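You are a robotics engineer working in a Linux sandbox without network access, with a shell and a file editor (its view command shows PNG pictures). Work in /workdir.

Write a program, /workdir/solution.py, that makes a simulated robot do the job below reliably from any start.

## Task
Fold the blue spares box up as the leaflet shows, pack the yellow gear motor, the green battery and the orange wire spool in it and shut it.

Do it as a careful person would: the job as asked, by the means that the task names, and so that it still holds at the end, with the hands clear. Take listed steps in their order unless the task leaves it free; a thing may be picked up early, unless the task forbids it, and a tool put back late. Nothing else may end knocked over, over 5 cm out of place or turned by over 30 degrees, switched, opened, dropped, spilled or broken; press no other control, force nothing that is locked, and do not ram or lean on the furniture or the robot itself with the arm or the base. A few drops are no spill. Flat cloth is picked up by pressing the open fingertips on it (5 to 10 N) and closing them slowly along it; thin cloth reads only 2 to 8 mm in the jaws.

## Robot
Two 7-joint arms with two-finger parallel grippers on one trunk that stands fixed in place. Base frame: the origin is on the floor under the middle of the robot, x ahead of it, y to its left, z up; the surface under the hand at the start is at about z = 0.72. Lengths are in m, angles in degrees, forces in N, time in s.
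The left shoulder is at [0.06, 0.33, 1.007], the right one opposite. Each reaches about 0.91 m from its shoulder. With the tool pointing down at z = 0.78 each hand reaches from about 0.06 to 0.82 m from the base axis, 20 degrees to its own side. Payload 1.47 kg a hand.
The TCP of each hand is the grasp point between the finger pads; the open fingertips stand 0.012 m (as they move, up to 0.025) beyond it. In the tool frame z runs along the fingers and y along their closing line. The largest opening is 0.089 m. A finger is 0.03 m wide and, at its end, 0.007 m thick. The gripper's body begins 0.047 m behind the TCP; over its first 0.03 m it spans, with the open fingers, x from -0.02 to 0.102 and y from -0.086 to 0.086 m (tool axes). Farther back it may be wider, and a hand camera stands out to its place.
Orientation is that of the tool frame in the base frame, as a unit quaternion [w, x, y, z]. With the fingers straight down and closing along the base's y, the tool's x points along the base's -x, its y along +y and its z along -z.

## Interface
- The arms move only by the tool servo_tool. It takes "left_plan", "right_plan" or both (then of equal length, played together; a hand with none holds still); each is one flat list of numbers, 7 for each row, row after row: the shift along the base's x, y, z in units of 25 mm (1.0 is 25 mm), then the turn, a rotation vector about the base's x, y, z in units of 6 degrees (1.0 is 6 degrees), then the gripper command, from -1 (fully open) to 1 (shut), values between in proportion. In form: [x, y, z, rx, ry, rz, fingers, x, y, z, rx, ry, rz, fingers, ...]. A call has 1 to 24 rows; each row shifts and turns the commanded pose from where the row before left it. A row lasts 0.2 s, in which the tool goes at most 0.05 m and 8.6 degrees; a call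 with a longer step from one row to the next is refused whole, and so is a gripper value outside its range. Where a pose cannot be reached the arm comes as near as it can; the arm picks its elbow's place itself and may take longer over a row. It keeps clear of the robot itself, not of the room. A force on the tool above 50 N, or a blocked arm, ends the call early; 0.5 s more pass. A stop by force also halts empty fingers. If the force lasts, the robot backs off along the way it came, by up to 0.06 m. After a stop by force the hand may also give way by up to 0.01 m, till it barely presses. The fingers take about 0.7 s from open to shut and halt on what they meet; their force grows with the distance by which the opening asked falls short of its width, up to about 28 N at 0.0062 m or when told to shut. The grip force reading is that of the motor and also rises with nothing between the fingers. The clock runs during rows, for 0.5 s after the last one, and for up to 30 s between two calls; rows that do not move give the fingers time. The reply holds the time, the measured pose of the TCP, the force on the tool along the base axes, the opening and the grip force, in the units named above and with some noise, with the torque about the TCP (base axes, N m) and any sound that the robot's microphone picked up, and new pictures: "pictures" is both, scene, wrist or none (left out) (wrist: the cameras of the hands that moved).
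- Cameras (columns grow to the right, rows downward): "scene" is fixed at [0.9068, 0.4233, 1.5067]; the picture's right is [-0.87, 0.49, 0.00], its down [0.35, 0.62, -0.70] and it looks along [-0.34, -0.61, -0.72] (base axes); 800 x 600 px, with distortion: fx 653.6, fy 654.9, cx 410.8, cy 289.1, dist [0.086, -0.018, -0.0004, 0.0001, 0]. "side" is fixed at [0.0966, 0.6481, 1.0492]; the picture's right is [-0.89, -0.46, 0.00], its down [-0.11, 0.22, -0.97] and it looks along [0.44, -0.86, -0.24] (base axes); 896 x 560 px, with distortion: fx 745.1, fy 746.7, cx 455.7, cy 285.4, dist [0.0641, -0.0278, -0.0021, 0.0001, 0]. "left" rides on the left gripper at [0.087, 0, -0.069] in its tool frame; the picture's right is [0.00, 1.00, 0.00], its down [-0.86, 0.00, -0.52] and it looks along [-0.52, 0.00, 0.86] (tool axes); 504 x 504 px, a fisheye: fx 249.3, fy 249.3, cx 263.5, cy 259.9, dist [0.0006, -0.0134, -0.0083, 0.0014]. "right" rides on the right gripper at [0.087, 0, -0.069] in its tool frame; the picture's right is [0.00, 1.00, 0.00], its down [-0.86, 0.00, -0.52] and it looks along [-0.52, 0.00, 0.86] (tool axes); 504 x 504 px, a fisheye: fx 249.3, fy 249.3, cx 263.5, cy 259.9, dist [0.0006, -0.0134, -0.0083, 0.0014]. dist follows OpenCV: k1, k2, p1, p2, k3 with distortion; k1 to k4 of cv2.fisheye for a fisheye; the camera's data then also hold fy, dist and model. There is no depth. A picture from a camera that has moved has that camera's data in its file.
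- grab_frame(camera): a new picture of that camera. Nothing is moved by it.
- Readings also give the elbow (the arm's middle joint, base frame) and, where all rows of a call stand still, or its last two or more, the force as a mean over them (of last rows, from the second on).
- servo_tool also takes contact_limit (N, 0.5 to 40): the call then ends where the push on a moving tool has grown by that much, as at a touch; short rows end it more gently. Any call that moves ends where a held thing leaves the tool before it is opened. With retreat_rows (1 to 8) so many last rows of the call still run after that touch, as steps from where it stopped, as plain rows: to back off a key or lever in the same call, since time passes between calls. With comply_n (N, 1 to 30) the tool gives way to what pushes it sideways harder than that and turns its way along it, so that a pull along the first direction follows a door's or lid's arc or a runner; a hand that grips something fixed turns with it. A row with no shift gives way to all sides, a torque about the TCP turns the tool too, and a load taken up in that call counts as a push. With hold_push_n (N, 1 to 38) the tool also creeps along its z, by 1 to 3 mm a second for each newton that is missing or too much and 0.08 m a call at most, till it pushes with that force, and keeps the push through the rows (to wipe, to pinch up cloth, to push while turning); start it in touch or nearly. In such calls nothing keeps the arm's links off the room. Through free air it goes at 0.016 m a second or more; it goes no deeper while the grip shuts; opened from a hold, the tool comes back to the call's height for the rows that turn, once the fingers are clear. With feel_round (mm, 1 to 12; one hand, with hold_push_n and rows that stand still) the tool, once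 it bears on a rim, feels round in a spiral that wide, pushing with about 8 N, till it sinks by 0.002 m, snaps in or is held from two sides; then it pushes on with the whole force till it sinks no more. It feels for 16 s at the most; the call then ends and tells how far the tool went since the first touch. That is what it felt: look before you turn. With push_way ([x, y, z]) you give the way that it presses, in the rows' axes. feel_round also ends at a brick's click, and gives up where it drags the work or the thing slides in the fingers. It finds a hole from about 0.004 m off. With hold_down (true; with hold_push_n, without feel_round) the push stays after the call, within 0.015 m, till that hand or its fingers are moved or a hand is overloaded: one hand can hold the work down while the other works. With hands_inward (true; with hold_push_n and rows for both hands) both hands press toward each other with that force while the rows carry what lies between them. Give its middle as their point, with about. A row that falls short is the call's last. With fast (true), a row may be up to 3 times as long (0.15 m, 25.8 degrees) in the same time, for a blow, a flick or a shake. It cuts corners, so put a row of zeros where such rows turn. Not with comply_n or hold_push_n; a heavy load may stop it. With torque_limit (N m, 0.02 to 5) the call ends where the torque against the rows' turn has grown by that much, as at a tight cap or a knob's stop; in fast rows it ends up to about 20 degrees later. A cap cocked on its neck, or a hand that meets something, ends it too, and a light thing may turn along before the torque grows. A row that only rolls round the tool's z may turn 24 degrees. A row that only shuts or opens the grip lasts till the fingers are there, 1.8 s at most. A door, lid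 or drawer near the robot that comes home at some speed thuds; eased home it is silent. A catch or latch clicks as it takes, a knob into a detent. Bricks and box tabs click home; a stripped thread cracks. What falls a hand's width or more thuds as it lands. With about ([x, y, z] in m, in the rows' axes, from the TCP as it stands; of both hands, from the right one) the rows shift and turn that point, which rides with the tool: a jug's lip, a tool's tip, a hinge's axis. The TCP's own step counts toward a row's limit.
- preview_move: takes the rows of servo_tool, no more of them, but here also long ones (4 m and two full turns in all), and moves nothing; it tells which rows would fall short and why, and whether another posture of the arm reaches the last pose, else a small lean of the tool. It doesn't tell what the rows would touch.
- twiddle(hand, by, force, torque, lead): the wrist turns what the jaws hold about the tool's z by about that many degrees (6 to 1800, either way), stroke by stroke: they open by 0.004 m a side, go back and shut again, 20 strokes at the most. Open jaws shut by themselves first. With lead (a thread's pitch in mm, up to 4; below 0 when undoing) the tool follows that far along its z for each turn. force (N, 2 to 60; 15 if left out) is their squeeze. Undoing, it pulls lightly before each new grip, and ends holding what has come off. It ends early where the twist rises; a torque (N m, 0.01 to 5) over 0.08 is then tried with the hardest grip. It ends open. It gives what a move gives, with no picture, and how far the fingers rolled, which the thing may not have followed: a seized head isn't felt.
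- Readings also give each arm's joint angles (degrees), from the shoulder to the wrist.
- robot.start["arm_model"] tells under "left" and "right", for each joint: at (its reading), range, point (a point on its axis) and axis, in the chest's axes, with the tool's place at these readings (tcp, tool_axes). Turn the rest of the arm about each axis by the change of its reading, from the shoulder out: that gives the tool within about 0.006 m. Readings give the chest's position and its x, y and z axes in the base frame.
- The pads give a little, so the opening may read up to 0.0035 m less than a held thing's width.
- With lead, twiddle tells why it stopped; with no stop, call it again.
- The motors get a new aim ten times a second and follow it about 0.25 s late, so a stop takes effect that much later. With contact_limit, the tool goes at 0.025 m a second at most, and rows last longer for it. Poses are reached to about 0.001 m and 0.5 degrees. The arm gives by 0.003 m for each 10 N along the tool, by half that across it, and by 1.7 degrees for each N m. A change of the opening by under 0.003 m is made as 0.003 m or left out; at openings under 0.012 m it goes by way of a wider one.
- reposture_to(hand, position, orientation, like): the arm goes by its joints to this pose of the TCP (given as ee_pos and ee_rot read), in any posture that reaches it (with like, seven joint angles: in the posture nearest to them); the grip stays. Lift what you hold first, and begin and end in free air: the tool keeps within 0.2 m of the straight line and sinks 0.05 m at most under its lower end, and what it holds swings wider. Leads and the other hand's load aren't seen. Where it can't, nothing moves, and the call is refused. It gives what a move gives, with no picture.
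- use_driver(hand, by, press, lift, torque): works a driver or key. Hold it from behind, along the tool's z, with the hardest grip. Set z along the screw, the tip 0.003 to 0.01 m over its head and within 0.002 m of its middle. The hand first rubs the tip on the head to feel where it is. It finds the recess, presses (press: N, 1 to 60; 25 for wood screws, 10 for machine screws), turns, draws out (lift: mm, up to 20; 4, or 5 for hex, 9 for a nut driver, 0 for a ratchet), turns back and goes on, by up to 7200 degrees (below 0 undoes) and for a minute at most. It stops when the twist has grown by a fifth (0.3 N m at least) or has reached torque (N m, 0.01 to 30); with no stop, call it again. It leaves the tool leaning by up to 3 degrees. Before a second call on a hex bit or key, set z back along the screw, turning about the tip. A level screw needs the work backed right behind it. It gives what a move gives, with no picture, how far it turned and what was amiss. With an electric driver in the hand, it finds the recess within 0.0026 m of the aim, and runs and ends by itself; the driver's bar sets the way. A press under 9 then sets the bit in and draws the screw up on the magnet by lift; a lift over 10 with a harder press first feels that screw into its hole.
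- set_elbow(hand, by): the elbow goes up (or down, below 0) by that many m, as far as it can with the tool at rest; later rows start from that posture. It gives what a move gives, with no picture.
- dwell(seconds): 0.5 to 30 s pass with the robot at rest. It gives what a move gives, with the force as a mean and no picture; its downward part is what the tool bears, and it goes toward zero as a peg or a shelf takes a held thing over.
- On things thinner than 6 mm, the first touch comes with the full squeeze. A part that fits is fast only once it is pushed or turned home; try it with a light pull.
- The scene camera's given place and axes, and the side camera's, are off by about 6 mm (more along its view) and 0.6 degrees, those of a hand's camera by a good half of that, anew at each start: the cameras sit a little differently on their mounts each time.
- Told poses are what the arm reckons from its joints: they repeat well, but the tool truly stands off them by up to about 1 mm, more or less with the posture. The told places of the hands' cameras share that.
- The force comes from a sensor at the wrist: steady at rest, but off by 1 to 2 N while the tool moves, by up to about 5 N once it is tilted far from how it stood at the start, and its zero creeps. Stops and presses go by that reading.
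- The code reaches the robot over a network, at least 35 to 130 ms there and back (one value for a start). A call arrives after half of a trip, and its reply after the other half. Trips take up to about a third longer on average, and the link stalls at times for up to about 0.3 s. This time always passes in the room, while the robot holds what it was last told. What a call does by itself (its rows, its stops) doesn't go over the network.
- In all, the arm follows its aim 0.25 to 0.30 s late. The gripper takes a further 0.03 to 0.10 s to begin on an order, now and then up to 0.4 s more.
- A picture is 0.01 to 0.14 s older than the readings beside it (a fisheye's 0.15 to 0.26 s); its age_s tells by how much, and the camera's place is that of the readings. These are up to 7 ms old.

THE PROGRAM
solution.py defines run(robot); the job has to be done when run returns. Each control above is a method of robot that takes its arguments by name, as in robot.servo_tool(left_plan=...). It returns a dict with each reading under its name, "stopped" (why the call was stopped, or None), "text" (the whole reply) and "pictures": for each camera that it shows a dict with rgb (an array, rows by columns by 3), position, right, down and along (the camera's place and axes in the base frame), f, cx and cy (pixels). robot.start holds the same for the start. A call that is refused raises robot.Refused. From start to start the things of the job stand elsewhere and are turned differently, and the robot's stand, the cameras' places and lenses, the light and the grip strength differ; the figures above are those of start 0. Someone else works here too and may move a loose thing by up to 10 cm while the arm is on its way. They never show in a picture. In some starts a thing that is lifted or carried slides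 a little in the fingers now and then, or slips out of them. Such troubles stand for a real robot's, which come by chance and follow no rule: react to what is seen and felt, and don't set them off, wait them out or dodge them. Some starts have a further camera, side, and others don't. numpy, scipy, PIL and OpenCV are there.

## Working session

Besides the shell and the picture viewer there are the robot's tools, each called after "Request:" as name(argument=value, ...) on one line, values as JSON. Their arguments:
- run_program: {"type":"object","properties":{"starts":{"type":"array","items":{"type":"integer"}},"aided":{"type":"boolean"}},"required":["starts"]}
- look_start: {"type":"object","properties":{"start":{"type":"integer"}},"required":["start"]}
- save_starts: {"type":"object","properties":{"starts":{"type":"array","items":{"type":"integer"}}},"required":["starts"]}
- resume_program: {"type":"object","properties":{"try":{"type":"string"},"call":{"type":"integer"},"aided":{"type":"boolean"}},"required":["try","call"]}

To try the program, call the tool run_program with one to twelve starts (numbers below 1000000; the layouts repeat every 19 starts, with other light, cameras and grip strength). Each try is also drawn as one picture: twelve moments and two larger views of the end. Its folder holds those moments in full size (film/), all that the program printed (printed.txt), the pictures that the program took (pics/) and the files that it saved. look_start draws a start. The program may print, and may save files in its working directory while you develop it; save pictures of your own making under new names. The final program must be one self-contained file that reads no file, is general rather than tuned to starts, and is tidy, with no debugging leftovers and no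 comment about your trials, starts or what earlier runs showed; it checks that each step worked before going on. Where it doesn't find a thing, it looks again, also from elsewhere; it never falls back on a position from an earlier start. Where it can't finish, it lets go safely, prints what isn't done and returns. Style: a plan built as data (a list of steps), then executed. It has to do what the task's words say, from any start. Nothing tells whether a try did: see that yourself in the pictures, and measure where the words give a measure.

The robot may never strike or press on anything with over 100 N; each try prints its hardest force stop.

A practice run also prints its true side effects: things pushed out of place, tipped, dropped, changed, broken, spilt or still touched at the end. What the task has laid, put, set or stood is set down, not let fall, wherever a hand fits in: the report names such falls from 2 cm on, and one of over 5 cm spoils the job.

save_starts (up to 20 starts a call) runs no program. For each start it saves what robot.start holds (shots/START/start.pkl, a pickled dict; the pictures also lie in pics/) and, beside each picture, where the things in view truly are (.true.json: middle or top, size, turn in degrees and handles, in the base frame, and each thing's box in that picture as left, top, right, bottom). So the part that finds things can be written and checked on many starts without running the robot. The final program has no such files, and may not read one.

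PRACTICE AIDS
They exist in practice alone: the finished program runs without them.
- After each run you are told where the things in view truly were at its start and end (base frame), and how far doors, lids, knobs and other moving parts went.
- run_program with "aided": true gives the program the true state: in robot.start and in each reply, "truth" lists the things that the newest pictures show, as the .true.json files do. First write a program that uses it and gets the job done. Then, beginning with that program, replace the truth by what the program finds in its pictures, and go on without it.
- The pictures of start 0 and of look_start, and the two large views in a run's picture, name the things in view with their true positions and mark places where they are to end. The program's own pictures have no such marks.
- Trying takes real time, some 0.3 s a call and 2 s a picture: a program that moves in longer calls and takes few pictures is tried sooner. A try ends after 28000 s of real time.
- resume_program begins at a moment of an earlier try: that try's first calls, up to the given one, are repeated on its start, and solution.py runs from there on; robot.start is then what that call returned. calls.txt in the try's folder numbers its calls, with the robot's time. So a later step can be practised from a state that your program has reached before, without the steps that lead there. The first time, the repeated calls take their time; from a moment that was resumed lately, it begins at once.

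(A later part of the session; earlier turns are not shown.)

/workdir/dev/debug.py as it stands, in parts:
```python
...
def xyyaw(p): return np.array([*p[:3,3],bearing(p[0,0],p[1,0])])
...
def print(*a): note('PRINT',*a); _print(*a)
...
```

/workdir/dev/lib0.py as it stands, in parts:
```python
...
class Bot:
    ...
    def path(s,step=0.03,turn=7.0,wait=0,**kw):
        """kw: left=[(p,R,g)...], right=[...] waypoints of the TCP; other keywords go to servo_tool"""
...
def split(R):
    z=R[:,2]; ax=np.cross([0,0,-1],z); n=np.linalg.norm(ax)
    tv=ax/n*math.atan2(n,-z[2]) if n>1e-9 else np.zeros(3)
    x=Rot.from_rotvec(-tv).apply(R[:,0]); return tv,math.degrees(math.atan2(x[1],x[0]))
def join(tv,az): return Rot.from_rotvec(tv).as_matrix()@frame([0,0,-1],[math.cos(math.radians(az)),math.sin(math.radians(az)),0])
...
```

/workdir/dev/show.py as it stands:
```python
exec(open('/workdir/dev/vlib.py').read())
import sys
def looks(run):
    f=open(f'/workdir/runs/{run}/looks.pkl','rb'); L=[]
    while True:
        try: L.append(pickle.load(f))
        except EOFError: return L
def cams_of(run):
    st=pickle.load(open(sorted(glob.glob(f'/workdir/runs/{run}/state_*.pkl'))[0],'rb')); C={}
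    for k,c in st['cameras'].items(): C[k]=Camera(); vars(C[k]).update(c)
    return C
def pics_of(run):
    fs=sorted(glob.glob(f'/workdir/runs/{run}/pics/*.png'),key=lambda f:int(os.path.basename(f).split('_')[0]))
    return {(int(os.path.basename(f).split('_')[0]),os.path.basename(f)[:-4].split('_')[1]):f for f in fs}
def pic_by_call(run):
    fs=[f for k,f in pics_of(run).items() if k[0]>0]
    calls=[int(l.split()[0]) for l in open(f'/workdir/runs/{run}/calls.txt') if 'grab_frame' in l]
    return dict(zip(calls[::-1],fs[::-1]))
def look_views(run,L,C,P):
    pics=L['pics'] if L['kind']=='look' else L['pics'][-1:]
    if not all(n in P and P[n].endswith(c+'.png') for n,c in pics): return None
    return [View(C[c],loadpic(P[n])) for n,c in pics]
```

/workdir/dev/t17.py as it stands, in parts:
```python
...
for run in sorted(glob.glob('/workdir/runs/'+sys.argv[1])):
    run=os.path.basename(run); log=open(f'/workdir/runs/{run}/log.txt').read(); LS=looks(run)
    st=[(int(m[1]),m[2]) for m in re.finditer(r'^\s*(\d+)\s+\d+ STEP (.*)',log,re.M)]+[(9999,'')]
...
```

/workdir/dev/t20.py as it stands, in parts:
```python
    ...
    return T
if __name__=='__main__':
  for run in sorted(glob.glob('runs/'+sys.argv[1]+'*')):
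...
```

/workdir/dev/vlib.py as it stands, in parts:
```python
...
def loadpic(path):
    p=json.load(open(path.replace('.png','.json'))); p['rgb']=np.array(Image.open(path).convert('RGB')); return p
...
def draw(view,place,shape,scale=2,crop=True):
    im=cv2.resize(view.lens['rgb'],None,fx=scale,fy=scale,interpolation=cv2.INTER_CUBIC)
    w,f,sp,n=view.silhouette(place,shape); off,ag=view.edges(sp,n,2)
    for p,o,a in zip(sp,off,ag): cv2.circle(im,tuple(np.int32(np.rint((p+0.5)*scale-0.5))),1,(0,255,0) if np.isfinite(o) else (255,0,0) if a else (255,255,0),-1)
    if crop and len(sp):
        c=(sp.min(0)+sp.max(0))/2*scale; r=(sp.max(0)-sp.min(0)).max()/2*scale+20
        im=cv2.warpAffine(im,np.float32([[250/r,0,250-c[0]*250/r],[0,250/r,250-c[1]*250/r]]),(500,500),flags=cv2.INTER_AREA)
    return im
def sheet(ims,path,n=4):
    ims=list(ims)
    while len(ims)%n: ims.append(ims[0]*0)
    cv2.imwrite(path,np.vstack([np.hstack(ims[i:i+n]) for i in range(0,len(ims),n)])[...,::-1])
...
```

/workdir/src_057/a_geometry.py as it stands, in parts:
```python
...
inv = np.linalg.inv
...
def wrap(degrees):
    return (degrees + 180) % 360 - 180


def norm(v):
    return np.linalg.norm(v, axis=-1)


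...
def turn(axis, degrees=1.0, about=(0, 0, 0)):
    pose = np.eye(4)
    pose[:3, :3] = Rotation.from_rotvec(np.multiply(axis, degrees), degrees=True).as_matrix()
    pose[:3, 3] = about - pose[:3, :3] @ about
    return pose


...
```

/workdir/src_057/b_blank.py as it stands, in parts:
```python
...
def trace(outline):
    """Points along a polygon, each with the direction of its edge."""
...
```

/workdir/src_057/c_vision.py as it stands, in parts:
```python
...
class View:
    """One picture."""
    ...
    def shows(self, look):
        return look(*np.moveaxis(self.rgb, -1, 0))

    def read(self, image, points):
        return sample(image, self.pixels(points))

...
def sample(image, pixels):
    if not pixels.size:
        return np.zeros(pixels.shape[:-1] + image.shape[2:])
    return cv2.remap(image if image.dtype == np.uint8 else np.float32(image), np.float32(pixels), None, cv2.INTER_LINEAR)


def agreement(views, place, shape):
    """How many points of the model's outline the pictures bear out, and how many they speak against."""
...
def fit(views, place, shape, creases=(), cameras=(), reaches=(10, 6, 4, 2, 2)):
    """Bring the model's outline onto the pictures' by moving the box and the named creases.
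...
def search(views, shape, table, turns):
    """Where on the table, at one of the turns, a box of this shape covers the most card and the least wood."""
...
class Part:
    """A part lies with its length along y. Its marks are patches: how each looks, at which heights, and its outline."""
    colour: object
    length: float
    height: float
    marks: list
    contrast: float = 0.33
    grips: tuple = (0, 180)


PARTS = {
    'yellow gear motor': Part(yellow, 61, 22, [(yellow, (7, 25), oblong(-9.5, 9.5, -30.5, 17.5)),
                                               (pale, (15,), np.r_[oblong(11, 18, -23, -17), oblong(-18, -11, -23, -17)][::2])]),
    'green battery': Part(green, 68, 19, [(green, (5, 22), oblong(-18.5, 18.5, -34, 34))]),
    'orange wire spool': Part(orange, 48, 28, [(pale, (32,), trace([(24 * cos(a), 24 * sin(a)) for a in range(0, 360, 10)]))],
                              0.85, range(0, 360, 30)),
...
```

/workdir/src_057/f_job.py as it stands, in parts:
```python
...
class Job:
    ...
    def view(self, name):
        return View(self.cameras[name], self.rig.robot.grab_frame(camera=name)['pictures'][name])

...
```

```bash
cd /workdir && awk '$1>=394 && $1<=469' runs/057_start19/trace.txt | cut -c1-140; echo; awk '$1>=400 && $1<=427' runs/057_start28/trace.txt | cut -c1-140;  awk '$1>=405 && $1<=412' runs/057_start19/calls.txt | cut -c1-200
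```

```text
396 693.4 r 2 c-[-119.8  -15.6  109.7] c+[-119.8   14.4  109.7] F[0.4 0.  0.2] g33.9 
398 694.8 r 3 c-[-120.   -15.3   56.4] c+[-119.9   14.7   56.4] F[-0.1 -0.  -0.1] g33.9 
399 697.0 r 8 c-[-120.6  -15.    19.9] c+[-120.6   15.    19.9] F[-0.   0.1 -0. ] g33.9 
400 699.1 r 5 c-[-120.6  -15.1   19.8] c+[-120.5   14.9   19.8] F[0.1 0.2 0.2] g9.6 
402 702.7 l 2 c-[199.3  -0.6 118.8] c+[223.9  -0.6 101.6] F[ 0.2  0.3 -0.1] g0.0 
403 704.0 l 3 c-[198.8   1.   64.3] c+[223.4   0.8  47.1] F[ 0.1  0.  -0.1] g0.0 
404 706.4 l 9 c-[199.7   0.6  20.2] c+[224.3   0.5   3. ] F[0.1 0.  0.2] g0.0 
405 708.9 r 5 c-[-123.5  -14.5   20.9] c+[-123.5   15.5   20.8] F[ 0.9 -0.5  0.8] g9.6 
406 712.1 l 13 c-[153.4  -0.3  21.2] c+[177.9  -0.5   3.9] F[ 0.2 -0.2 -0.1] g0.0 STOP
407 714.3 r 4 c-[-128.1  -15.8   19.8] c+[-127.9   14.2   19.8] F[-1.3 -0.9  1.5] g9.6 
408 719.7 l 24 c-[465.3 323.5 801.3] c+[460.  345.2 781.2] F[ 0.2 -0.2  0.1] g0.0 
409 721.6 l 6 c-[465.6 324.5 928.9] c+[460.3 346.2 908.9] F[ 0.3  0.  -0. ] g0.0 
410 723.4 r 3 c-[524.2  28.7 738.7] c+[553.3  35.7 738.7] F[-0.4 -0.3  0.7] g33.6 
411 725.5 r 7 c-[524.1  28.9 919.3] c+[553.2  35.9 919.3] F[-0.2  0.  -0.5] g33.6 
419 737.4 r 2 c-[-119.5  -15.3  110.3] c+[-119.5   14.7  110.3] F[-0.1  0.1 -0.1] g33.6 
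421 738.8 r 3 c-[-120.3  -15.1   55.3] c+[-120.2   14.9   55.5] F[-0.   0.1  0.3] g33.6 
422 741.1 r 8 c-[-120.1  -14.7   19.8] c+[-120.1   15.3   20. ] F[-0.  -0.2 -0.1] g33.6 
423 743.1 r 5 c-[-120.   -14.8   20.1] c+[-120.2   15.2   20.1] F[-0.1 -0.   0.4] g9.6 
425 746.7 l 2 c-[199.2   0.6 118.9] c+[223.8   0.5 101.6] F[ 0.1 -0.   0.2] g0.0 
426 747.9 l 3 c-[198.9   0.3  64. ] c+[223.5   0.4  46.9] F[-0.1  0.1  0.3] g0.0 
427 750.4 l 9 c-[198.6  -0.2  20.2] c+[223.3  -0.1   3.1] F[ 0.  -0.  -0.3] g0.0 
428 752.8 r 5 c-[-123.2  -15.    20.3] c+[-123.2   15.    20.2] F[ 1.1 -0.3  0.8] g9.6 
429 756.1 l 13 c-[138.8  -1.   20.1] c+[163.4  -0.8   3. ] F[-0.2 -0.1  0.1] g0.0 
430 757.5 r 4 c-[-119.9  -14.5   20. ] c+[-120.    15.5   20. ] F[-0.7 -0.4  1.3] g9.6 
431 762.9 l 24 c-[63.1 -1.6 98.4] c+[85.6 -1.6 78.5] F[ 1.2  0.3 -0.2] g0.0 
432 766.6 l 21 c-[15.8 -2.5 67.8] c+[38.1 -2.5 47.7] F[ 1.8 -0.6  1.5] g0.0 STOP
433 770.9 l 18 c-[466.4 339.8 781.3] c+[471.6 318.1 801.4] F[ 0.1 -0.2  0.1] g0.0 
434 772.7 l 6 c-[467.  339.3 909. ] c+[472.2 317.5 929. ] F[-0.2 -0.3 -0.2] g0.0 
435 774.4 r 3 c-[523.4  27.9 740.2] c+[552.7  34.7 740.2] F[-0.1  0.3  0.3] g33.6 
436 776.4 r 7 c-[524.   27.3 917.9] c+[553.2  34.1 917.9] F[-0.1 -0.2  0. ] g33.6 
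444 788.5 r 2 c-[-120.   -14.4  146.1] c+[-120.    15.6  146.1] F[ 0.3  0.2 -0.1] g33.6 
446 790.2 r 4 c-[-119.9  -15.    55.7] c+[-119.9   15.    55.7] F[-0.2  0.   0.1] g33.6 
447 792.5 r 8 c-[-119.6  -15.7   19.5] c+[-119.6   14.3   19.5] F[-0.2 -0.3  0.6] g33.6 
448 795.3 r 5 c-[-119.5  -15.7   19.5] c+[-119.6   14.3   19.5] F[-0.2 -0.2  0.9] g9.6 
450 799.1 l 2 c-[199.2  -0.3 153.8] c+[223.7  -0.4 136.5] F[-0.  -0.1 -0.1] g0.0 
451 800.7 l 4 c-[199.6   0.9  64.6] c+[224.1   0.8  47.3] F[-0.1  0.3 -0.1] g0.0 
452 803.1 l 9 c-[199.8   0.8  20.9] c+[224.4   0.7   3.6] F[-0.1  0.2  0.1] g0.0 
453 804.8 r 5 c-[-122.9  -15.3   19.7] c+[-122.9   14.7   19.6] F[ 0.7 -0.5  0.9] g9.6 
454 808.0 l 13 c-[139.3   0.8  20.7] c+[163.9   0.8   3.5] F[0.1 0.2 0. ] g0.0 
455 809.5 r 4 c-[-119.3  -16.1   19.7] c+[-119.3   13.9   19.5] F[ 0.4 -0.1  0.7] g9.6 
456 814.9 l 24 c-[63.4  0.9 98.8] c+[85.7  0.9 78.8] F[ 0.5 -0.2 -0.1] g0.0 
457 819.8 l 21 c-[ 0.4  0.5 42.2] c+[22.6  0.3 21.9] F[2.7 2.4 9.8] g0.0 
459 826.6 l 8 c-[35.3  1.  89.6] c+[57.7  1.1 69.6] F[ 0.2 -0.  -0.5] g0.0 
460 830.5 l 15 c-[473.6 317.3 802. ] c+[468.6 339.1 782. ] F[ 0.1 -0.4 -0.1] g0.0 
461 832.3 l 6 c-[473.  317.5 928. ] c+[468.  339.3 908. ] F[-0.   0.  -0.3] g0.0 
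462 833.7 r 3 c-[524.7  28.1 739.5] c+[554.   34.7 739.5] F[0.2 0.4 0.4] g33.6 
463 835.8 r 7 c-[524.5  28.3 919. ] c+[553.7  34.9 919.2] F[ 0.1 -0.2  0.1] g33.6 

402 685.5 r 2 c-[-119.2  -15.1  110.3] c+[-119.2   14.9  110.1] F[ 0.4  0.1 -0.2] g34.0 
404 686.9 r 3 c-[-120.1  -15.5   56.8] c+[-120.1   14.5   56.6] F[ 0.1 -0.   0.3] g34.0 
405 689.1 r 8 c-[-120.3  -15.4   20. ] c+[-120.2   14.6   20. ] F[-0.1  0.1  0.3] g34.0 
406 691.1 r 5 c-[-120.1  -15.5   20.1] c+[-120.1   14.5   20.1] F[0.  0.1 0.2] g9.6 
408 694.7 l 2 c-[199.2  -0.  118.8] c+[223.8  -0.1 101.6] F[0.2 0.2 0.3] g0.0 
409 695.9 l 3 c-[199.7   0.4  64.2] c+[224.3   0.3  47. ] F[-0.1 -0.4 -0.2] g0.0 
410 698.3 l 9 c-[199.5   0.   20.5] c+[224.   -0.1   3.3] F[-0.3 -0.2 -0.4] g0.0 
411 699.9 r 5 c-[-124.3  -15.5   21.4] c+[-124.4   14.5   21.4] F[0.4 0.4 0.1] g9.6 
412 703.1 l 13 c-[140.1  -0.3  20.8] c+[164.6  -0.4   3.6] F[ 2.2 -0.8  0. ] g0.0 
413 704.7 r 4 c-[-120.2  -15.8   20.8] c+[-120.2   14.2   20.8] F[-0.9  0.   0.1] g9.6 
414 710.1 l 24 c-[62.3  0.1 98.5] c+[84.7  0.  78.6] F[ 1.1 -0.4 -0.5] g0.0 
415 715.3 l 21 c-[ 1.6 -0.9 42.6] c+[23.8 -1.  22.4] F[1.8 0.1 1.9] g0.0 STOP
417 721.9 l 7 c-[35.4  0.9 88.8] c+[57.9  1.  69. ] F[ 0.2 -0.2 -0.8] g0.0 
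418 725.6 l 15 c-[485.  313.9 800.3] c+[482.1 336.2 780.5] F[-0.  -0.3 -0.7] g0.0 
419 727.4 l 6 c-[484.9 313.7 928.3] c+[481.9 336.  908.5] F[ 0.2 -0.  -0.7] g0.0 
420 728.8 r 3 c-[509.6  19.  740.4] c+[539.3  22.8 740.4] F[ 0. -0.  0.] g34.4 
421 730.8 r 7 c-[510.1  18.6 919.1] c+[539.8  22.4 919.1] F[ 0.1 -0.   0.1] g34.4 
405 708.9 s servo_tool
406 712.1 s servo_tool
407 714.3 s servo_tool
408 719.7 s servo_tool
409 721.6 s servo_tool
410 723.4 s servo_tool
411 725.5 s servo_tool
412 728.2 s reposture_to
```

```bash
cd /workdir && for s in $(seq 19 30); do echo == $s; grep -E "PRINT|!!|REFUSED" runs/057_start$s/log.txt | cut -c1-130 | grep -v "back wall is stuck"; done
```

```text
== 19
 702  1250 PRINT pack the yellow gear motor: the yellow gear motor is not where it was
 722  1277 PRINT pack the yellow gear motor: the yellow gear motor is not where it was
 742  1302 PRINT pack the yellow gear motor: the yellow gear motor is not where it was
 762  1328 PRINT pack the yellow gear motor: the yellow gear motor is not where it was
 762  1328 PRINT Stopped because the yellow gear motor is not where it was. Not done: pack the yellow gear motor; pack the green b
== 20
 394   653 PRINT roll the front wall over and lock it: the inner wall does not go home
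 747  1286 REFUSED reposture_to it found no way there; nothing moved
 749  1288 REFUSED reposture_to it found no way there; nothing moved
== 21
 703  1192    !! stopped in row 9 (right hand): the held thing left the tool; the commanded pose is now the measured one
 715  1205 PRINT pack the yellow gear motor: the right arm was stopped: stopped in row 9 (right hand): the held thing left the too
 791  1316 PRINT pack the orange wire spool: the fingers did not shut on the orange wire spool
== 22
== 23
 716  1248 PRINT pack the green battery: the box is not where it was
 747  1298 PRINT pack the green battery: the box is not where it was
 778  1346 PRINT pack the green battery: the box is not where it was
 809  1397 PRINT pack the green battery: the box is not where it was
 809  1397 PRINT Stopped because the box is not where it was. Not done: pack the green battery; pack the orange wire spool; shut t
== 24
 361   601 PRINT roll the front wall over and lock it: the inner wall does not go home
 410   688 PRINT fold the back wall up: the box is not where it was
 419   700 PRINT fold the back wall up: the box is not where it was
 428   713 PRINT fold the back wall up: the box is not where it was
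== 25
== 26
 785  1328 PRINT pack the orange wire spool: the box is not where it was
 805  1357 PRINT pack the orange wire spool: the orange wire spool is not where it was
 836  1406 PRINT pack the orange wire spool: the box is not where it was
 856  1437 PRINT pack the orange wire spool: the orange wire spool is not where it was
 856  1437 PRINT Stopped because the orange wire spool is not where it was. Not done: pack the orange wire spool; shut the lid
== 27
 394   656 PRINT roll the front wall over and lock it: the inner wall does not go home
== 28
== 29
 564   977 PRINT fold the left wing: the box is not where it was
 572   984 PRINT fold the left wing: the box is not where it was
 580   993 PRINT fold the left wing: the box is not where it was
 588  1003 PRINT fold the left wing: the box is not where it was
 588  1003 PRINT Stopped because the box is not where it was. Not done: fold the left wing; fold the tuck; stand the back wall up 
== 30
 718  1233 PRINT pack the orange wire spool: the box is not where it was
 749  1284 PRINT pack the orange wire spool: the box is not where it was
 780  1338 PRINT pack the orange wire spool: the box is not where it was
```

```bash
cd /workdir && cat > dev/t26.py <<'E'
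import sys,re
b=sys.argv[1]
for s in sys.argv[2:]:
    L=open(f'runs/{b}_start{s}/log.txt').read().split('\n'); T=[l for l in open(f'runs/{b}_start{s}/trace.txt')]
    crews=[];step=''
    for l in L:
        if ' STEP ' in l: step=l.split('STEP ')[1]
        if ' crew ' in l: crews.append((int(l.split()[0]),step,' '.join(l.split()[3:5])))
    for (c,st,w),n in zip(crews,crews[1:]+[(9999,)]):
        if 'back wall' in st:
            t=[l for l in T if c<int(l.split()[0])<=n[0] and l.split()[2]==w[0]]
            t=[l for l in t if int(l.split()[3])>=12 and abs(float(re.findall(r'-?[\d.]+',l.split('c-')[1])[0]))<250 and abs(float(re.findall(r'-?[\d.]+',l.split('c-')[1])[2]))<250]
            bw=[re.findall(r'BW \S+ lid \S+',l) for l in L if ' look ' in l and c<int(l.split()[0])<=n[0]][:1]
            print(s,c,st[:5],w,' | '.join(l.split('c-')[1].split(']')[0]+'] '+('STOP' if 'STOP' in l else '') for l in t),bw)
E
python3 dev/t26.py 057 $(seq 19 30)
```

```text
19 394 fold  left merit [153.4  -0.3  21.2] STOP [['BW 14/15? lid 1/-0']]
19 417 fold  left flip [138.8  -1.   20.1]  | [63.1 -1.6 98.4]  | [15.8 -2.5 67.8] STOP [['BW 31/32? lid 1/0']]
19 442 fold  left merit [139.3   0.8  20.7]  | [63.4  0.9 98.8]  | [ 0.4  0.5 42.2]  [['BW 45/46? lid 1/1']]
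19 655 stand left merit [138.6  -0.1  22. ]  | [62.4  0.7 99.6]  | [ 0.   0.1 42.2]  [['BW 44/46? lid 3/1']]
20 428 fold  left merit [155.8  -1.5  21.8] STOP [['BW 14/15? lid 2/-0']]
20 451 fold  left flip [138.1   0.5  20.9]  | [61.2 -0.5 99.6]  | [14.3 -0.3 67.7] STOP [['BW 32/32? lid 1/1']]
20 476 fold  left merit [139.1  -0.2  20.3]  | [62.9  0.4 98.2]  | [ 3.7 -0.3 41.6] STOP [['BW 35/40? lid 9/1']]
20 682 stand right flip [137.8  -0.3  21. ]  | [61.3 -0.7 98.1]  | [ 1.5 -0.6 42.4] STOP [['BW 44/43? lid 0/1']]
21 402 fold  left merit [150.5   0.   20.9] STOP [['BW 13/13? lid -0/-0']]
21 425 fold  left flip [138.8   0.2  20.8]  | [62.7 -0.6 98.5]  | [14.1 -0.3 68.2] STOP [['BW 32/32? lid 0/1']]
21 466 fold  left merit [138.4   1.   20.6]  | [61.4  0.7 98.6]  | [-0.3 -0.6 42.8] STOP [['BW 44/44? lid 1/1']]
21 664 stand left merit [138.9   0.4  20.4]  | [61.8  0.6 99. ]  | [-1.   0.  42.9] STOP [['BW 49/45? lid -5/1']]
22 395 fold  left merit [151.2  -1.5  21.2] STOP [['BW 14/14? lid 0/-0']]
22 418 fold  left flip [138.3  -0.1  20.5]  | [61.9  0.5 99.2]  | [11.9 -0.2 68.4] STOP [['BW 33/34? lid 1/0']]
22 443 fold  left merit [138.2  -0.4  20.4]  | [62.  -1.2 99. ]  | [-0.  -0.8 42.8] STOP [['BW 45/44? lid 1/1']]
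22 640 stand left merit [139.2   0.1  20.9]  | [62.8 -0.2 98.3]  | [-0.8  0.1 42.4]  [['BW 47/45? lid -1/1']]
23 369 fold  left merit [151.5  -0.1  20.4] STOP [['BW 13/14? lid 1/-0']]
23 392 fold  left flip [138.9  -0.6  20.4]  | [63.1 -0.6 98.3]  | [15.3 -1.8 67.5] STOP [['BW 31/31? lid 1/0']]
23 417 fold  left merit [139.5   0.9  20.7]  | [64.3  0.9 99.3]  | [ 1.7  0.4 42.6]  [['BW 41/45? lid 6/1']]
23 632 stand left merit [139.3   0.6  20.5]  | [63.5  0.4 98.6]  | [ 0.3  0.1 42.5]  [['BW 45/46? lid 1/1']]
24 401 fold  left merit  [['BW -1/0? lid 1/-0']]
24 410 fold  left flip  [['BW -1/0? lid 1/-0']]
24 419 fold  left merit  [['BW -1/0? lid 1/-0']]
24 428 fold  left flip [140.2  -0.6  21.1]  | [62.5 -0.7 99.3]  | [15.6 -1.4 67.7] STOP [['BW 31/32? lid 2/1']]
25 380 fold  left merit [156.6  -1.7  21.3] STOP [['BW 14/14? lid 2/2']]
25 403 fold  left flip [139.3   0.7  20.2]  | [63.1 -0.1 98.4]  | [16.2 -0.8 67.6] STOP [['BW 31/32? lid 4/2']]
25 428 fold  left merit [139.9  -0.5  20. ]  | [64.1  0.1 98.1]  | [ 2.5 -0.1 42. ] STOP [['BW 36/42? lid 12/2']]
25 629 stand left merit [139.   -0.1  20.8]  | [62.1  0.1 99.1]  | [ 1.9 -0.1 37.9]  [['BW 49/46? lid -1/3']]
26 398 fold  left merit [153.8  -0.   21.4] STOP [['BW 14/14? lid 1/-0']]
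26 421 fold  left flip [137.8   0.1  20.7]  | [60.5 -0.4 99.1]  | [12.8 -1.5 68.2] STOP [['BW 33/33? lid 1/0']]
26 446 fold  left merit [138.5   0.1  21. ]  | [60.6  0.  99.2]  | [ 1.6 -0.5 42.8] STOP [['BW 42/42? lid 0/1']]
26 673 stand left merit [138.9  -0.5  20.7]  | [60.6 -1.1 99. ]  | [-0.5 -2.5 42.7] STOP [['BW 45/44? lid -0/1']]
27 429 fold  left merit [155.1  -0.7  22.2] STOP [['BW 16/15? lid -1/-0']]
27 452 fold  left flip [139.6  -0.   21.2]  | [64.6  0.5 99.4]  | [17.1  0.4 67.3] STOP [['BW 30/31? lid 3/0']]
27 477 fold  left merit [139.8   0.   20.3]  | [63.8  0.3 98.5]  | [ 6.2  0.6 41.9] STOP [['BW 37/37? lid 1/0']]
27 502 fold  left flip [139.2  -0.3  20.1]  | [63.1  0.4 98.6]  | [16.4  0.  67.6] STOP [['BW 37/37? lid 0/1']]
28 400 fold  left merit [140.1  -0.3  20.8]  | [62.3  0.1 98.5]  | [ 1.6 -0.9 42.6] STOP [['BW 44/41? lid -3/1']]
28 615 stand left merit [139.1   0.6  20.6]  | [62.6  0.2 98.7]  | [ 1.8 -0.2 42.8] STOP [['BW 46/43? lid -3/1']]
29 390 fold  left merit [155.2  -1.1  21.5] STOP [['BW 15/15? lid 1/-0']]
29 413 fold  left flip [139.    0.3  20.1]  | [63.6  0.6 98.3]  | [16.3 -0.6 67.6] STOP [['BW 31/31? lid 1/0']]
29 438 fold  left merit [139.6  -0.1  20.8]  | [62.8 -0.4 99.5]  | [ 4.8 -1.2 42.2] STOP [['BW 40/40? lid 1/1']]
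30 362 fold  left merit [153.7  -1.2  21.3] STOP [['BW 14/14? lid 1/-0']]
30 385 fold  left flip [139.2   0.5  21.4]  | [63.2 -0.2 99.4]  | [14.3 -0.8 67.8] STOP [['BW 33/33? lid 1/1']]
30 410 fold  left merit [138.2   0.4  20.8]  | [62.2 -0.3 99.4]  | [-0.2 -0.9 42.5]  [['BW 43/46? lid 4/1']]
30 607 stand left merit [138.7   0.3  20.8]  | [63.  -0.7 99.3]  | [-0.3 -0.6 42.5]  [['BW 48/45? lid -3/1']]
```

```bash
cd /workdir && cat dev/t19.py; cat dev/t24.py | head -40; for a in "23 690 716" "24 401 410" "26 760 805" "29 556 564" "30 690 718" "19 680 702"; do set -- $a; echo == $1; awk -v a=$2 -v b=$3 '$1>=a && $1<=b' runs/057_start$1/log.txt | cut -c1-200;  awk -v a=$2 -v b=$3 '$1>=a && $1<=b && /grab/ {printf "%s ",$1}' runs/057_start$1/calls.txt; echo; done; ls runs/057_start19/pics | tail -5
```

```text
exec(open('/workdir/dev/show.py').read())
run=sys.argv[1]; P=pic_by_call(run); calls=[int(c) for c in sys.argv[2:]]
ims=[cv2.putText(cv2.resize(loadpic(P[c])['rgb'],(504,504)),str(c),(5,20),0,0.6,(255,255,0),2) for c in calls]
sheet(ims,'/workdir/tmp.png',min(4,len(ims)))
exec(open('/workdir/dev/show.py').read())
class Stub(Job):
    def __init__(s,run,L):
        s.cameras=cams_of(run); P=pic_by_call(run); s.V={c:View(s.cameras[c],loadpic(P[n])) for n,c in L['pics']}
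        s.place,s.shape,_=L['before']; s.hands={}; s.rig=s
    def wait(s,t): pass
    def view(s,n): return s.V[n]
for run,call in (('055_start17',369),('055_start17',404),('055_start15',300),('055_start15',316),('055_start4',318),('055_start4',353)):
    L=[l for l in looks(run) if l['call']==call][0]; j=Stub(run,L); j.place=j.place@shift(0,2.3)
    for k in ('front wall','wall top','inner wall'): j.shape.pop(k,None)
    step=[s for s in LATER_STEPS if s.clicks][0]; t=time.time(); j.look(step,False)
    print(run,[(round(j.shape[k]),L['truth'].get(k,{}).get('now')) for k in step.folds],L['tplace'] is not None and xyyaw(inv(L['tplace'])@j.place),'%.1f'%(time.time()-t))
run='055_start14'; C=cams_of(run); P=pic_by_call(run)
for c in (789,791,811,813,833,835):
    v=View(C['right'],loadpic(P[c])); f=find_part(v,PARTS['orange wire spool'],np.array([634,-224,720.]),0.6); print(c,f is not None and xyyaw(f))
== 23
 692  1207   part green  [ 521.2 -223.4 -179. ] (array([ 524., -223.,  733.]), 90.0) 
 710  1240   look [582.  -22.7 719.8  13. ] err[-0.6 -1.6 -0.2  0.2] [303   8] RS 90/91? RFE 87/90 RBE 93/97? LS 90/91 LFE 88/90 LBE 92/99? FW 89/89 WT 84/83 IW 95/96 BW 46/46? lid -0/1 RW 92/92 LW 94
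 713  1243   part green  None (array([ 525., -225.,  733.]), 91.0) 
 716  1248   part green  None (array([ 525., -225.,  733.]), 91.0) 
 716  1248 PRINT pack the green battery: the box is not where it was
 716  1248   crew right   merit [1.] None  hold F 
692 698 708 709 710 713 716 
== 24
 401   674   look [475.  151.4 719.9 -11.7] err[ 0.1 -1.2 -0.1 -0.2] [587  39] LS 89/91 LFE 87/90 LBE 90/94? RS 88/91 RFE 93/90 RBE 98/98? FW 90/89 WT 85/83 IW 95/96
 401   674 STEP fold the back wall up
 401   674   crew left   merit [0.9] None  hold F 
 410   688   look [475.6 151.6 719.9 -11.7] err[ 0.7 -0.8 -0.1 -0.1] [532  64] LS 89/91 LFE 87/90 LBE 90/94? RS 88/91 RFE 93/90 RBE 98/98? FW 90/89 WT 85/83 IW 95/96 BW -1/0? lid 1/-0
 410   688 PRINT fold the back wall up: the box is not where it was
 410   688   crew left flip  merit [0.9] None  hold F 
401 404 408 409 410 
== 26
 761  1287   part orange [ 404.8 -179.   -22.5] (array([ 405., -180.,  738.]), 70.0) 
 779  1320   look [555.2  86.6 720.1  10.6] err[0.2 0.3 0.1 0.4] [408  27] RS 89/90? RFE 86/90 RBE 91/93? LS 90/90 LFE 91/90 LBE 89/98? FW 90/89 WT 86/85 IW 95/94 BW 47/44? lid -2/1 RW 93/93 LW 92/92 
 782  1323   part orange None (array([ 405., -179.,  738.]), 71.0) 
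 785  1328   part orange None (array([ 405., -179.,  738.]), 71.0) 
 785  1328 PRINT pack the orange wire spool: the box is not where it was
 785  1328   crew left flip  merit [1.] None  hold F 
 789  1334   part orange [ 402.8 -179.5  -14.5] (array([ 405., -179.,  738.]), 71.0) 
 792  1340   part orange [ 532.3 -271.5   -6.5] (array([ 405., -179.,  738.]), 71.0) 
 799  1349   look [555.3  86.7 720.1  10.6] err[0.3 0.4 0.1 0.4] [398  29] RS 89/90? RFE 86/90 RBE 91/93? LS 90/90 LFE 91/90 LBE 89/98? FW 90/89 WT 86/85 IW 95/94 BW 47/44? lid -2/1 RW 93/93 LW 92/92 
 802  1352   part orange None (array([ 405., -179.,  738.]), 71.0) 
 805  1357   part orange None (array([ 405., -179.,  738.]), 71.0) 
 805  1357 PRINT pack the orange wire spool: the orange wire spool is not where it was
 805  1357   crew right   merit [1.] None  hold F 
761 767 777 778 779 782 785 789 792 797 798 799 802 805 
== 29
 556   969   look [413.1  46.1 719.9 -57.3] err[-0.6  0.7 -0.1 -0.1] [546   9] RS 95/90 RFE 91/90 RBE 95/97 LS 88/90? LFE 90/90 LBE 92/98 FW 90/89 WT 85/82 IW 95/97 BW 7/9? lid 2/-0? RW 99/94?
 564   977   look [413.2  46.  719.9 -57.2] err[-0.4  0.6 -0.1 -0. ] [551  11] RS 95/90 RFE 91/90 RBE 95/97 LS 88/90? LFE 90/90 LBE 92/98 FW 90/89 WT 85/82 IW 95/97 BW 8/9? lid 2/-0? RW 99/94? LW -1/0
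 564   977 PRINT fold the left wing: the box is not where it was
556 559 562 563 564 
== 30
 691  1188   part orange [ 441.8 -305.9  -14.5] (array([ 444., -306.,  738.]), 90.0) 
 694  1194   part orange [ 443.8 -303.9   -3.5] (array([ 444., -306.,  738.]), 90.0) 
 712  1225   look [490.5   4.6 720.   13.8] err[-0.1  1.9  0.  -0.2] [495   3] RS 88/91? RFE 89/90 RBE 91/91? LS 92/91 LFE 91/90 LBE 94/97? FW 90/89 WT 84/84 IW 95/95 BW 48/45? lid -3/1 RW 93/94 LW 93
 715  1228   part orange None (array([ 444., -304.,  738.]), 90.0) 
 718  1233   part orange None (array([ 444., -304.,  738.]), 90.0) 
 718  1233 PRINT pack the orange wire spool: the box is not where it was
 718  1233   crew right   merit [1.] None  hold F 
691 694 700 710 711 712 715 718 
== 19
 682  1225   look [568.6 -72.4 720.2  11.7] err[-0.  -0.7  0.2  0.1] [277  57] RS 90/90? RFE 90/90 RBE 91/97? LS 90/90 LFE 89/90 LBE 92/97 FW 89/89 WT 85/85 IW 95/94 BW 44/46? lid 3/1 RW 94/94? LW 92/
 682  1225 STEP pack the yellow gear motor
 682  1225   crew right   merit [1.] None  hold F 
 686  1232   part yellow [ 481.  -348.5   16. ] (array([ 482., -351.,  735.]), 15.0) 
 689  1236   part yellow None (array([ 482., -351.,  735.]), 15.0) 
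 696  1242   look [568.6 -71.7 720.2  11.7] err[0.2 0.1 0.2 0.1] [281  48] RS 90/90? RFE 90/90 RBE 91/97? LS 90/90 LFE 89/90 LBE 92/97? FW 89/89 WT 85/85 IW 95/94 BW 45/46? lid 1/1 RW 94/94 LW 92/92 t
 699  1245   part yellow None (array([ 482., -351.,  735.]), 15.0) 
 702  1250   part yellow None (array([ 482., -351.,  735.]), 15.0) 
 702  1250 PRINT pack the yellow gear motor: the yellow gear motor is not where it was
 702  1250   crew right   merit [1.] None  hold F 
680 681 682 686 689 694 695 696 699 702 
806_right.png
809_right.json
809_right.png
812_right.json
812_right.png
```

```bash
cd /workdir && cat dev/show.py dev/vlib.py | cut -c1-260
```

```text
exec(open('/workdir/dev/vlib.py').read())
import sys
def looks(run):
    f=open(f'/workdir/runs/{run}/looks.pkl','rb'); L=[]
    while True:
        try: L.append(pickle.load(f))
        except EOFError: return L
def cams_of(run):
    st=pickle.load(open(sorted(glob.glob(f'/workdir/runs/{run}/state_*.pkl'))[0],'rb')); C={}
    for k,c in st['cameras'].items(): C[k]=Camera(); vars(C[k]).update(c)
    return C
def pics_of(run):
    fs=sorted(glob.glob(f'/workdir/runs/{run}/pics/*.png'),key=lambda f:int(os.path.basename(f).split('_')[0]))
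    return {(int(os.path.basename(f).split('_')[0]),os.path.basename(f)[:-4].split('_')[1]):f for f in fs}
def pic_by_call(run):
    fs=[f for k,f in pics_of(run).items() if k[0]>0]
    calls=[int(l.split()[0]) for l in open(f'/workdir/runs/{run}/calls.txt') if 'grab_frame' in l]
    return dict(zip(calls[::-1],fs[::-1]))
def look_views(run,L,C,P):
    pics=L['pics'] if L['kind']=='look' else L['pics'][-1:]
    if not all(n in P and P[n].endswith(c+'.png') for n,c in pics): return None
    return [View(C[c],loadpic(P[n])) for n,c in pics]
import glob,json,pickle,os,time
from PIL import Image
src=''.join(open('/workdir/src/'+f).read() for f in sorted(os.listdir('/workdir/src')) if f.endswith('.py'))
exec(compile(src,'all.py','exec'))
np.set_printoptions(suppress=True,linewidth=200,precision=2)
def loadpic(path):
    p=json.load(open(path.replace('.png','.json'))); p['rgb']=np.array(Image.open(path).convert('RGB')); return p
def load(s):
    d=pickle.load(open(f'/workdir/shots/{s}/start.pkl','rb')); T={}
    for f in glob.glob(f'/workdir/shots/{s}/pics/*.true.json'):
        for t in json.load(open(f))['things']: T[t['name']]=t
    return d,T
def runviews(run,lo=0,hi=10**6,cams=None):
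    cams=cams if cams is not None else {}
    V=[]
    for f in sorted(glob.glob(f'/workdir/runs/{run}/pics/*.png'),key=lambda f:int(os.path.basename(f).split('_')[0])):
        n,c=os.path.basename(f)[:-4].split('_')
        if lo<=int(n)<=hi and c!='side':
            v=View(cams.setdefault(c,Camera()),loadpic(f)); v.name=c; v.n=int(n); V.append(v)
    return V,cams
def xyyaw(p): return np.array([*p[:3,3],bearing(p[0,0],p[1,0])])
def draw(view,place,shape,scale=2,crop=True):
    im=cv2.resize(view.lens['rgb'],None,fx=scale,fy=scale,interpolation=cv2.INTER_CUBIC)
    w,f,sp,n=view.silhouette(place,shape); off,ag=view.edges(sp,n,2)
    for p,o,a in zip(sp,off,ag): cv2.circle(im,tuple(np.int32(np.rint((p+0.5)*scale-0.5))),1,(0,255,0) if np.isfinite(o) else (255,0,0) if a else (255,255,0),-1)
    if crop and len(sp):
        c=(sp.min(0)+sp.max(0))/2*scale; r=(sp.max(0)-sp.min(0)).max()/2*scale+20
        im=cv2.warpAffine(im,np.float32([[250/r,0,250-c[0]*250/r],[0,250/r,250-c[1]*250/r]]),(500,500),flags=cv2.INTER_AREA)
    return im
def sheet(ims,path,n=4):
    ims=list(ims)
    while len(ims)%n: ims.append(ims[0]*0)
    cv2.imwrite(path,np.vstack([np.hstack(ims[i:i+n]) for i in range(0,len(ims),n)])[...,::-1])
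MID={'front wall':(0,-82.1),'wall top':(0,-105.9),'inner wall':(0,-129),'back wall':(0,82),'lid':(0,159),'lid flap':(0,232.5)}
PIV={'front wall':(0,-61.5),'wall top':(0,-102.5),'inner wall':(0,-109.3),'back wall':(0,61.5),'lid':(0,102.6),'lid flap':(0,215.5)}
for sd,sg in (('left',-1),('right',1)):
    PIV.update({sd+' side':(81.5*sg,0),sd+' front ear':(102.6*sg,-58.3),sd+' back ear':(102.6*sg,58.3),sd+' lid wing':(77*sg,159.4)})
def truepose(s):
    T=load(s)[1]; A=[(0,0)]; B=[T['blue spares box']['centre'][:2]]
    for k,v in PIV.items():
        if 'blue spares box '+k in T: A.append(v); B.append(T['blue spares box '+k]['pivot'][:2])
    A=np.array(A,float); B=np.array(B)*1000; a=A-A.mean(0); b=B-B.mean(0)
    yaw=bearing((a*b).sum(),(a[:,0]*b[:,1]-a[:,1]*b[:,0]).sum()); R=turn(Z,yaw)
    return shift(*(B.mean(0)-R[:2,:2]@A.mean(0)),720.0)@R
```

```bash
cd /workdir && cat > dev/t27.py <<'E'
exec(open('/workdir/dev/show.py').read())
ims=[]
for s,c in ((23,698),(24,404),(26,767),(29,559),(30,700),(19,689),(26,792),(21,None)):
    run=f'057_start{s}'; C=cams_of(run); P=pic_by_call(run)
    if c is None: continue
    L=[l for l in looks(run) if l['call']<c][-1]
    v=View(C[P[c][:-4].split('_')[-1]],loadpic(P[c]))
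    pl,sh=fit([v],L['place'],L['shape'],list(L['shape']),reaches=(8,5,3,2))
    print(s,c,agreement([v],L['place'],L['shape']),agreement([v],pl,sh),xyyaw(inv(L['place'])@pl),{k:round(sh[k]-L['shape'][k]) for k in sh})
    ims.append(draw(v,pl,sh,1,False))
sheet(ims,'/workdir/tmp.png',4)
E
python3 dev/t27.py
```

```text
23 698 [43. 53.] [55. 43.] [-0.81  8.06  0.   -0.38] {'right side': -2, 'right front ear': 0, 'right back ear': 0, 'left side': 0, 'left front ear': 0, 'left back ear': 0, 'front wall': -7, 'wall top': 0, 'inner wall': 0, 'back wall': 2, 'lid': 1, 'right wing': 1, 'left wing': 0, 'tuck': 0}
24 404 [118.  96.] [216.  96.] [ 0.53 -2.73  0.    0.18] {'left side': 0, 'left front ear': 0, 'left back ear': 0, 'right side': 2, 'right front ear': 0, 'right back ear': -5, 'front wall': 1, 'wall top': 3, 'inner wall': 4}
26 767 [31. 30.] [42. 47.] [-1.24 -0.03  0.   -0.19] {'right side': 0, 'right front ear': 0, 'right back ear': 0, 'left side': 0, 'left front ear': 0, 'left back ear': 0, 'front wall': -2, 'wall top': 0, 'inner wall': 0, 'back wall': -4, 'lid': 5, 'right wing': 0, 'left wing': 0, 'tuck': 1}
29 559 [106.  71.] [115.  76.] [-0.04  1.25  0.    0.01] {'right side': -3, 'right front ear': 0, 'right back ear': -1, 'left side': -1, 'left front ear': 0, 'left back ear': 2, 'front wall': 0, 'wall top': 0, 'inner wall': 0, 'back wall': 3, 'lid': -4, 'right wing': 0}
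30 700 [11. 12.] [35. 52.] [ 0.29 -1.93  0.   -0.  ] {'right side': 0, 'right front ear': 0, 'right back ear': 0, 'left side': 0, 'left front ear': 0, 'left back ear': 0, 'front wall': 0, 'wall top': 0, 'inner wall': 0, 'back wall': -3, 'lid': 0, 'right wing': 0, 'left wing': 0, 'tuck': 0}
19 689 [8. 0.] [10.  0.] [ 0.29 -0.    0.   -0.85] {'right side': 0, 'right front ear': 0, 'right back ear': 0, 'left side': 0, 'left front ear': 0, 'left back ear': 0, 'front wall': 0, 'wall top': 0, 'inner wall': 0, 'back wall': 0, 'lid': 0, 'right wing': 0, 'left wing': 0, 'tuck': 0}
26 792 [47.  3.] [51.  1.] [-0.55  1.59  0.    0.31] {'right side': 0, 'right front ear': 0, 'right back ear': 0, 'left side': 2, 'left front ear': 0, 'left back ear': 0, 'front wall': -1, 'wall top': 0, 'inner wall': 0, 'back wall': -1, 'lid': 4, 'right wing': 0, 'left wing': 1, 'tuck': 0}
```

View /workdir/tmp.png

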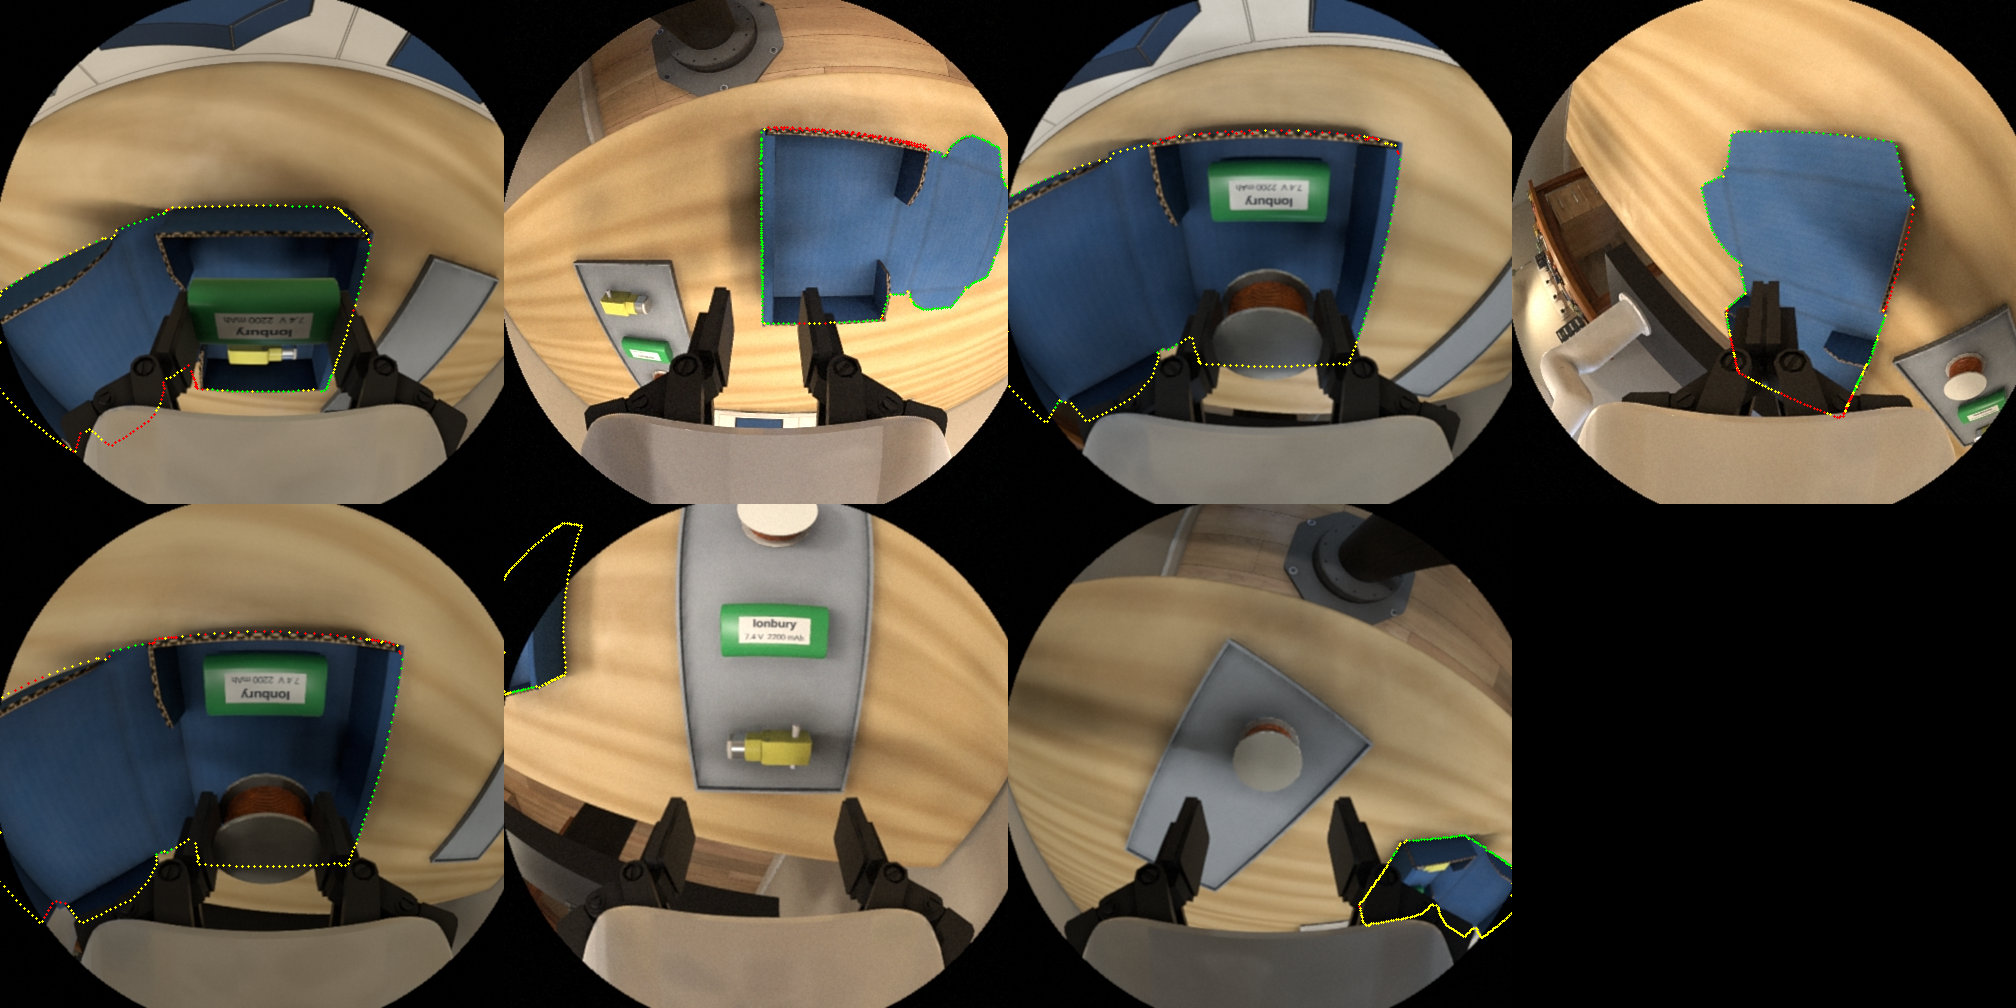

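```bash
cd /workdir && cat > dev/t28.py <<'E'
exec(open('/workdir/dev/show.py').read())
import re
from multiprocessing import Pool
def cases(run):
    out=[]
    for l in open(f'/workdir/runs/{run}/log.txt'):
        if ' part ' in l:
            c=int(l.split()[0]); n=[k for k in PARTS if k.startswith(l.split()[3])][0]
            m=re.search(r'array\(\[(.*?)\]\), (\S+)\)',l)
            if m: out.append((c,n,np.array([float(x) for x in m.group(1).split(',')]),float(m.group(2)),'?' in l,'None' in l))
    return out
def contrast_of(view,part,near,reach=150):
    grid = near + np.stack(np.broadcast_arrays(np.arange(400), np.arange(400)[:, None], 0), -1) - (200, 200, 0)
    patches = [(ndimage.gaussian_filter(np.min([view.read(view.shows(look), grid + height * Z) for height in heights], 0), 1.2),
                [np.vstack([rim[:, :2] + rim[:, :1:-1] * (-off, off) for off in offs]) for offs in ((1.3, 3), (-1.3, -3))]) for look, heights, rim in part.marks]
    def best_spot(spots, degrees):
        spin = turn(Z, degrees)[:2, :2]
        steps = [np.subtract(*(sample(image, spots[:, None] + points @ spin.T) for points in pair)) for image, pair in patches]
        contrast = np.clip(np.hstack(steps), -1, 1).mean(1)
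        return contrast.max(), *spots[contrast.argmax()], degrees
    res=[]
    for mode in (0,1):
        x, y, degrees = 200, 200, 0
        for k,(shifts, turns) in enumerate(((np.arange(-150, 151, 3), np.arange(0, 360, 7.5)), (np.arange(-4, 4.1, 0.5), np.arange(-8, 9)))):
            spots = np.array(list(itertools.product(x + shifts, y + shifts)))
            if k==0: spots=spots[(norm(spots-200)>25) if mode else (norm(spots-200)<12)]
            contrast, x, y, degrees = max(best_spot(spots, angle) for angle in degrees + turns)
        res.append((contrast,x-200,y-200,degrees))
    return res
def job(run):
    cv2.setNumThreads(1)
    try: C=cams_of(run); P=pic_by_call(run)
    except Exception: return []
    out=[]
    for c,n,t,yaw,stale,none in cases(run):
        k=max(x for x in P if x<=c); v=View(C[P[k][:-4].split('_')[-1]],loadpic(P[k]))
        near=np.r_[t[:2],720.]
        if v.lens['model']!='fisheye' or norm(v.told[:2,3]-near[:2])>130 or stale: continue
        inbox=t[2]<{'y':734.5,'g':732.5,'o':737.5}[n[0]]
        r=contrast_of(v,PARTS[n],near)
        out.append((n[:6],'low ' if v.told[2,3]<950 else 'high','box ' if inbox else 'tray',run[-7:],c,*np.round(r[0],2),round(wrap(r[0][3]-yaw)),round(r[1][0],2)))
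    return out
exec(sys.argv[1] if len(sys.argv)>1 else '')
if __name__=='__main__':
    runs=[os.path.basename(r) for b in ('055','057') for r in sorted(glob.glob(f'/workdir/runs/{b}_*'))]
    with Pool(os.cpu_count()) as p: R=sorted(sum(p.map(job,runs),[]))
    for key,g in itertools.groupby(R,lambda r:r[:3]):
        g=list(g); A=np.array([r[5:] for r in g],float)
        print(key,len(g),'contrast',np.sort(A[:,0])[:5],np.median(A[:,0]),'err',np.sort(norm(A[:,1:3]))[-3:],'rival',np.sort(A[:,5])[-3:],'margin',np.sort(A[:,0]-A[:,5])[:3], 'worst',[r[3:5] for r in sorted(g,key=lambda r:r[5])[:2]])
E
nproc; time python3 dev/t28.py
```

```text
2multiprocessing.pool.RemoteTraceback: 
"""
Traceback (most recent call last):
  File "/workdir/dev/t28.py", line 35, in job
    for c,n,t,yaw,stale,none in cases(run):
                                ~~~~~^^^^^
  File "/workdir/dev/t28.py", line 8, in cases
    c=int(l.split()[0]); n=[k for k in PARTS if k.startswith(l.split()[3])][0]
                           ~~~~~~~~~~~~~~~~~~~~~~~~~~~~~~~~~~~~~~~~~~~~~~~~^^^
IndexError: list index out of range
"""

The above exception was the direct cause of the following exception:

Traceback (most recent call last):
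  File "/workdir/dev/t28.py", line 46, in <module>
    with Pool(os.cpu_count()) as p: R=sorted(sum(p.map(job,runs),[]))
                                                 ~~~~~^^^^^^^^^^
IndexError: list index out of range

real	1m33.192s
user	2m54.214s
sys	0m3.656s
```

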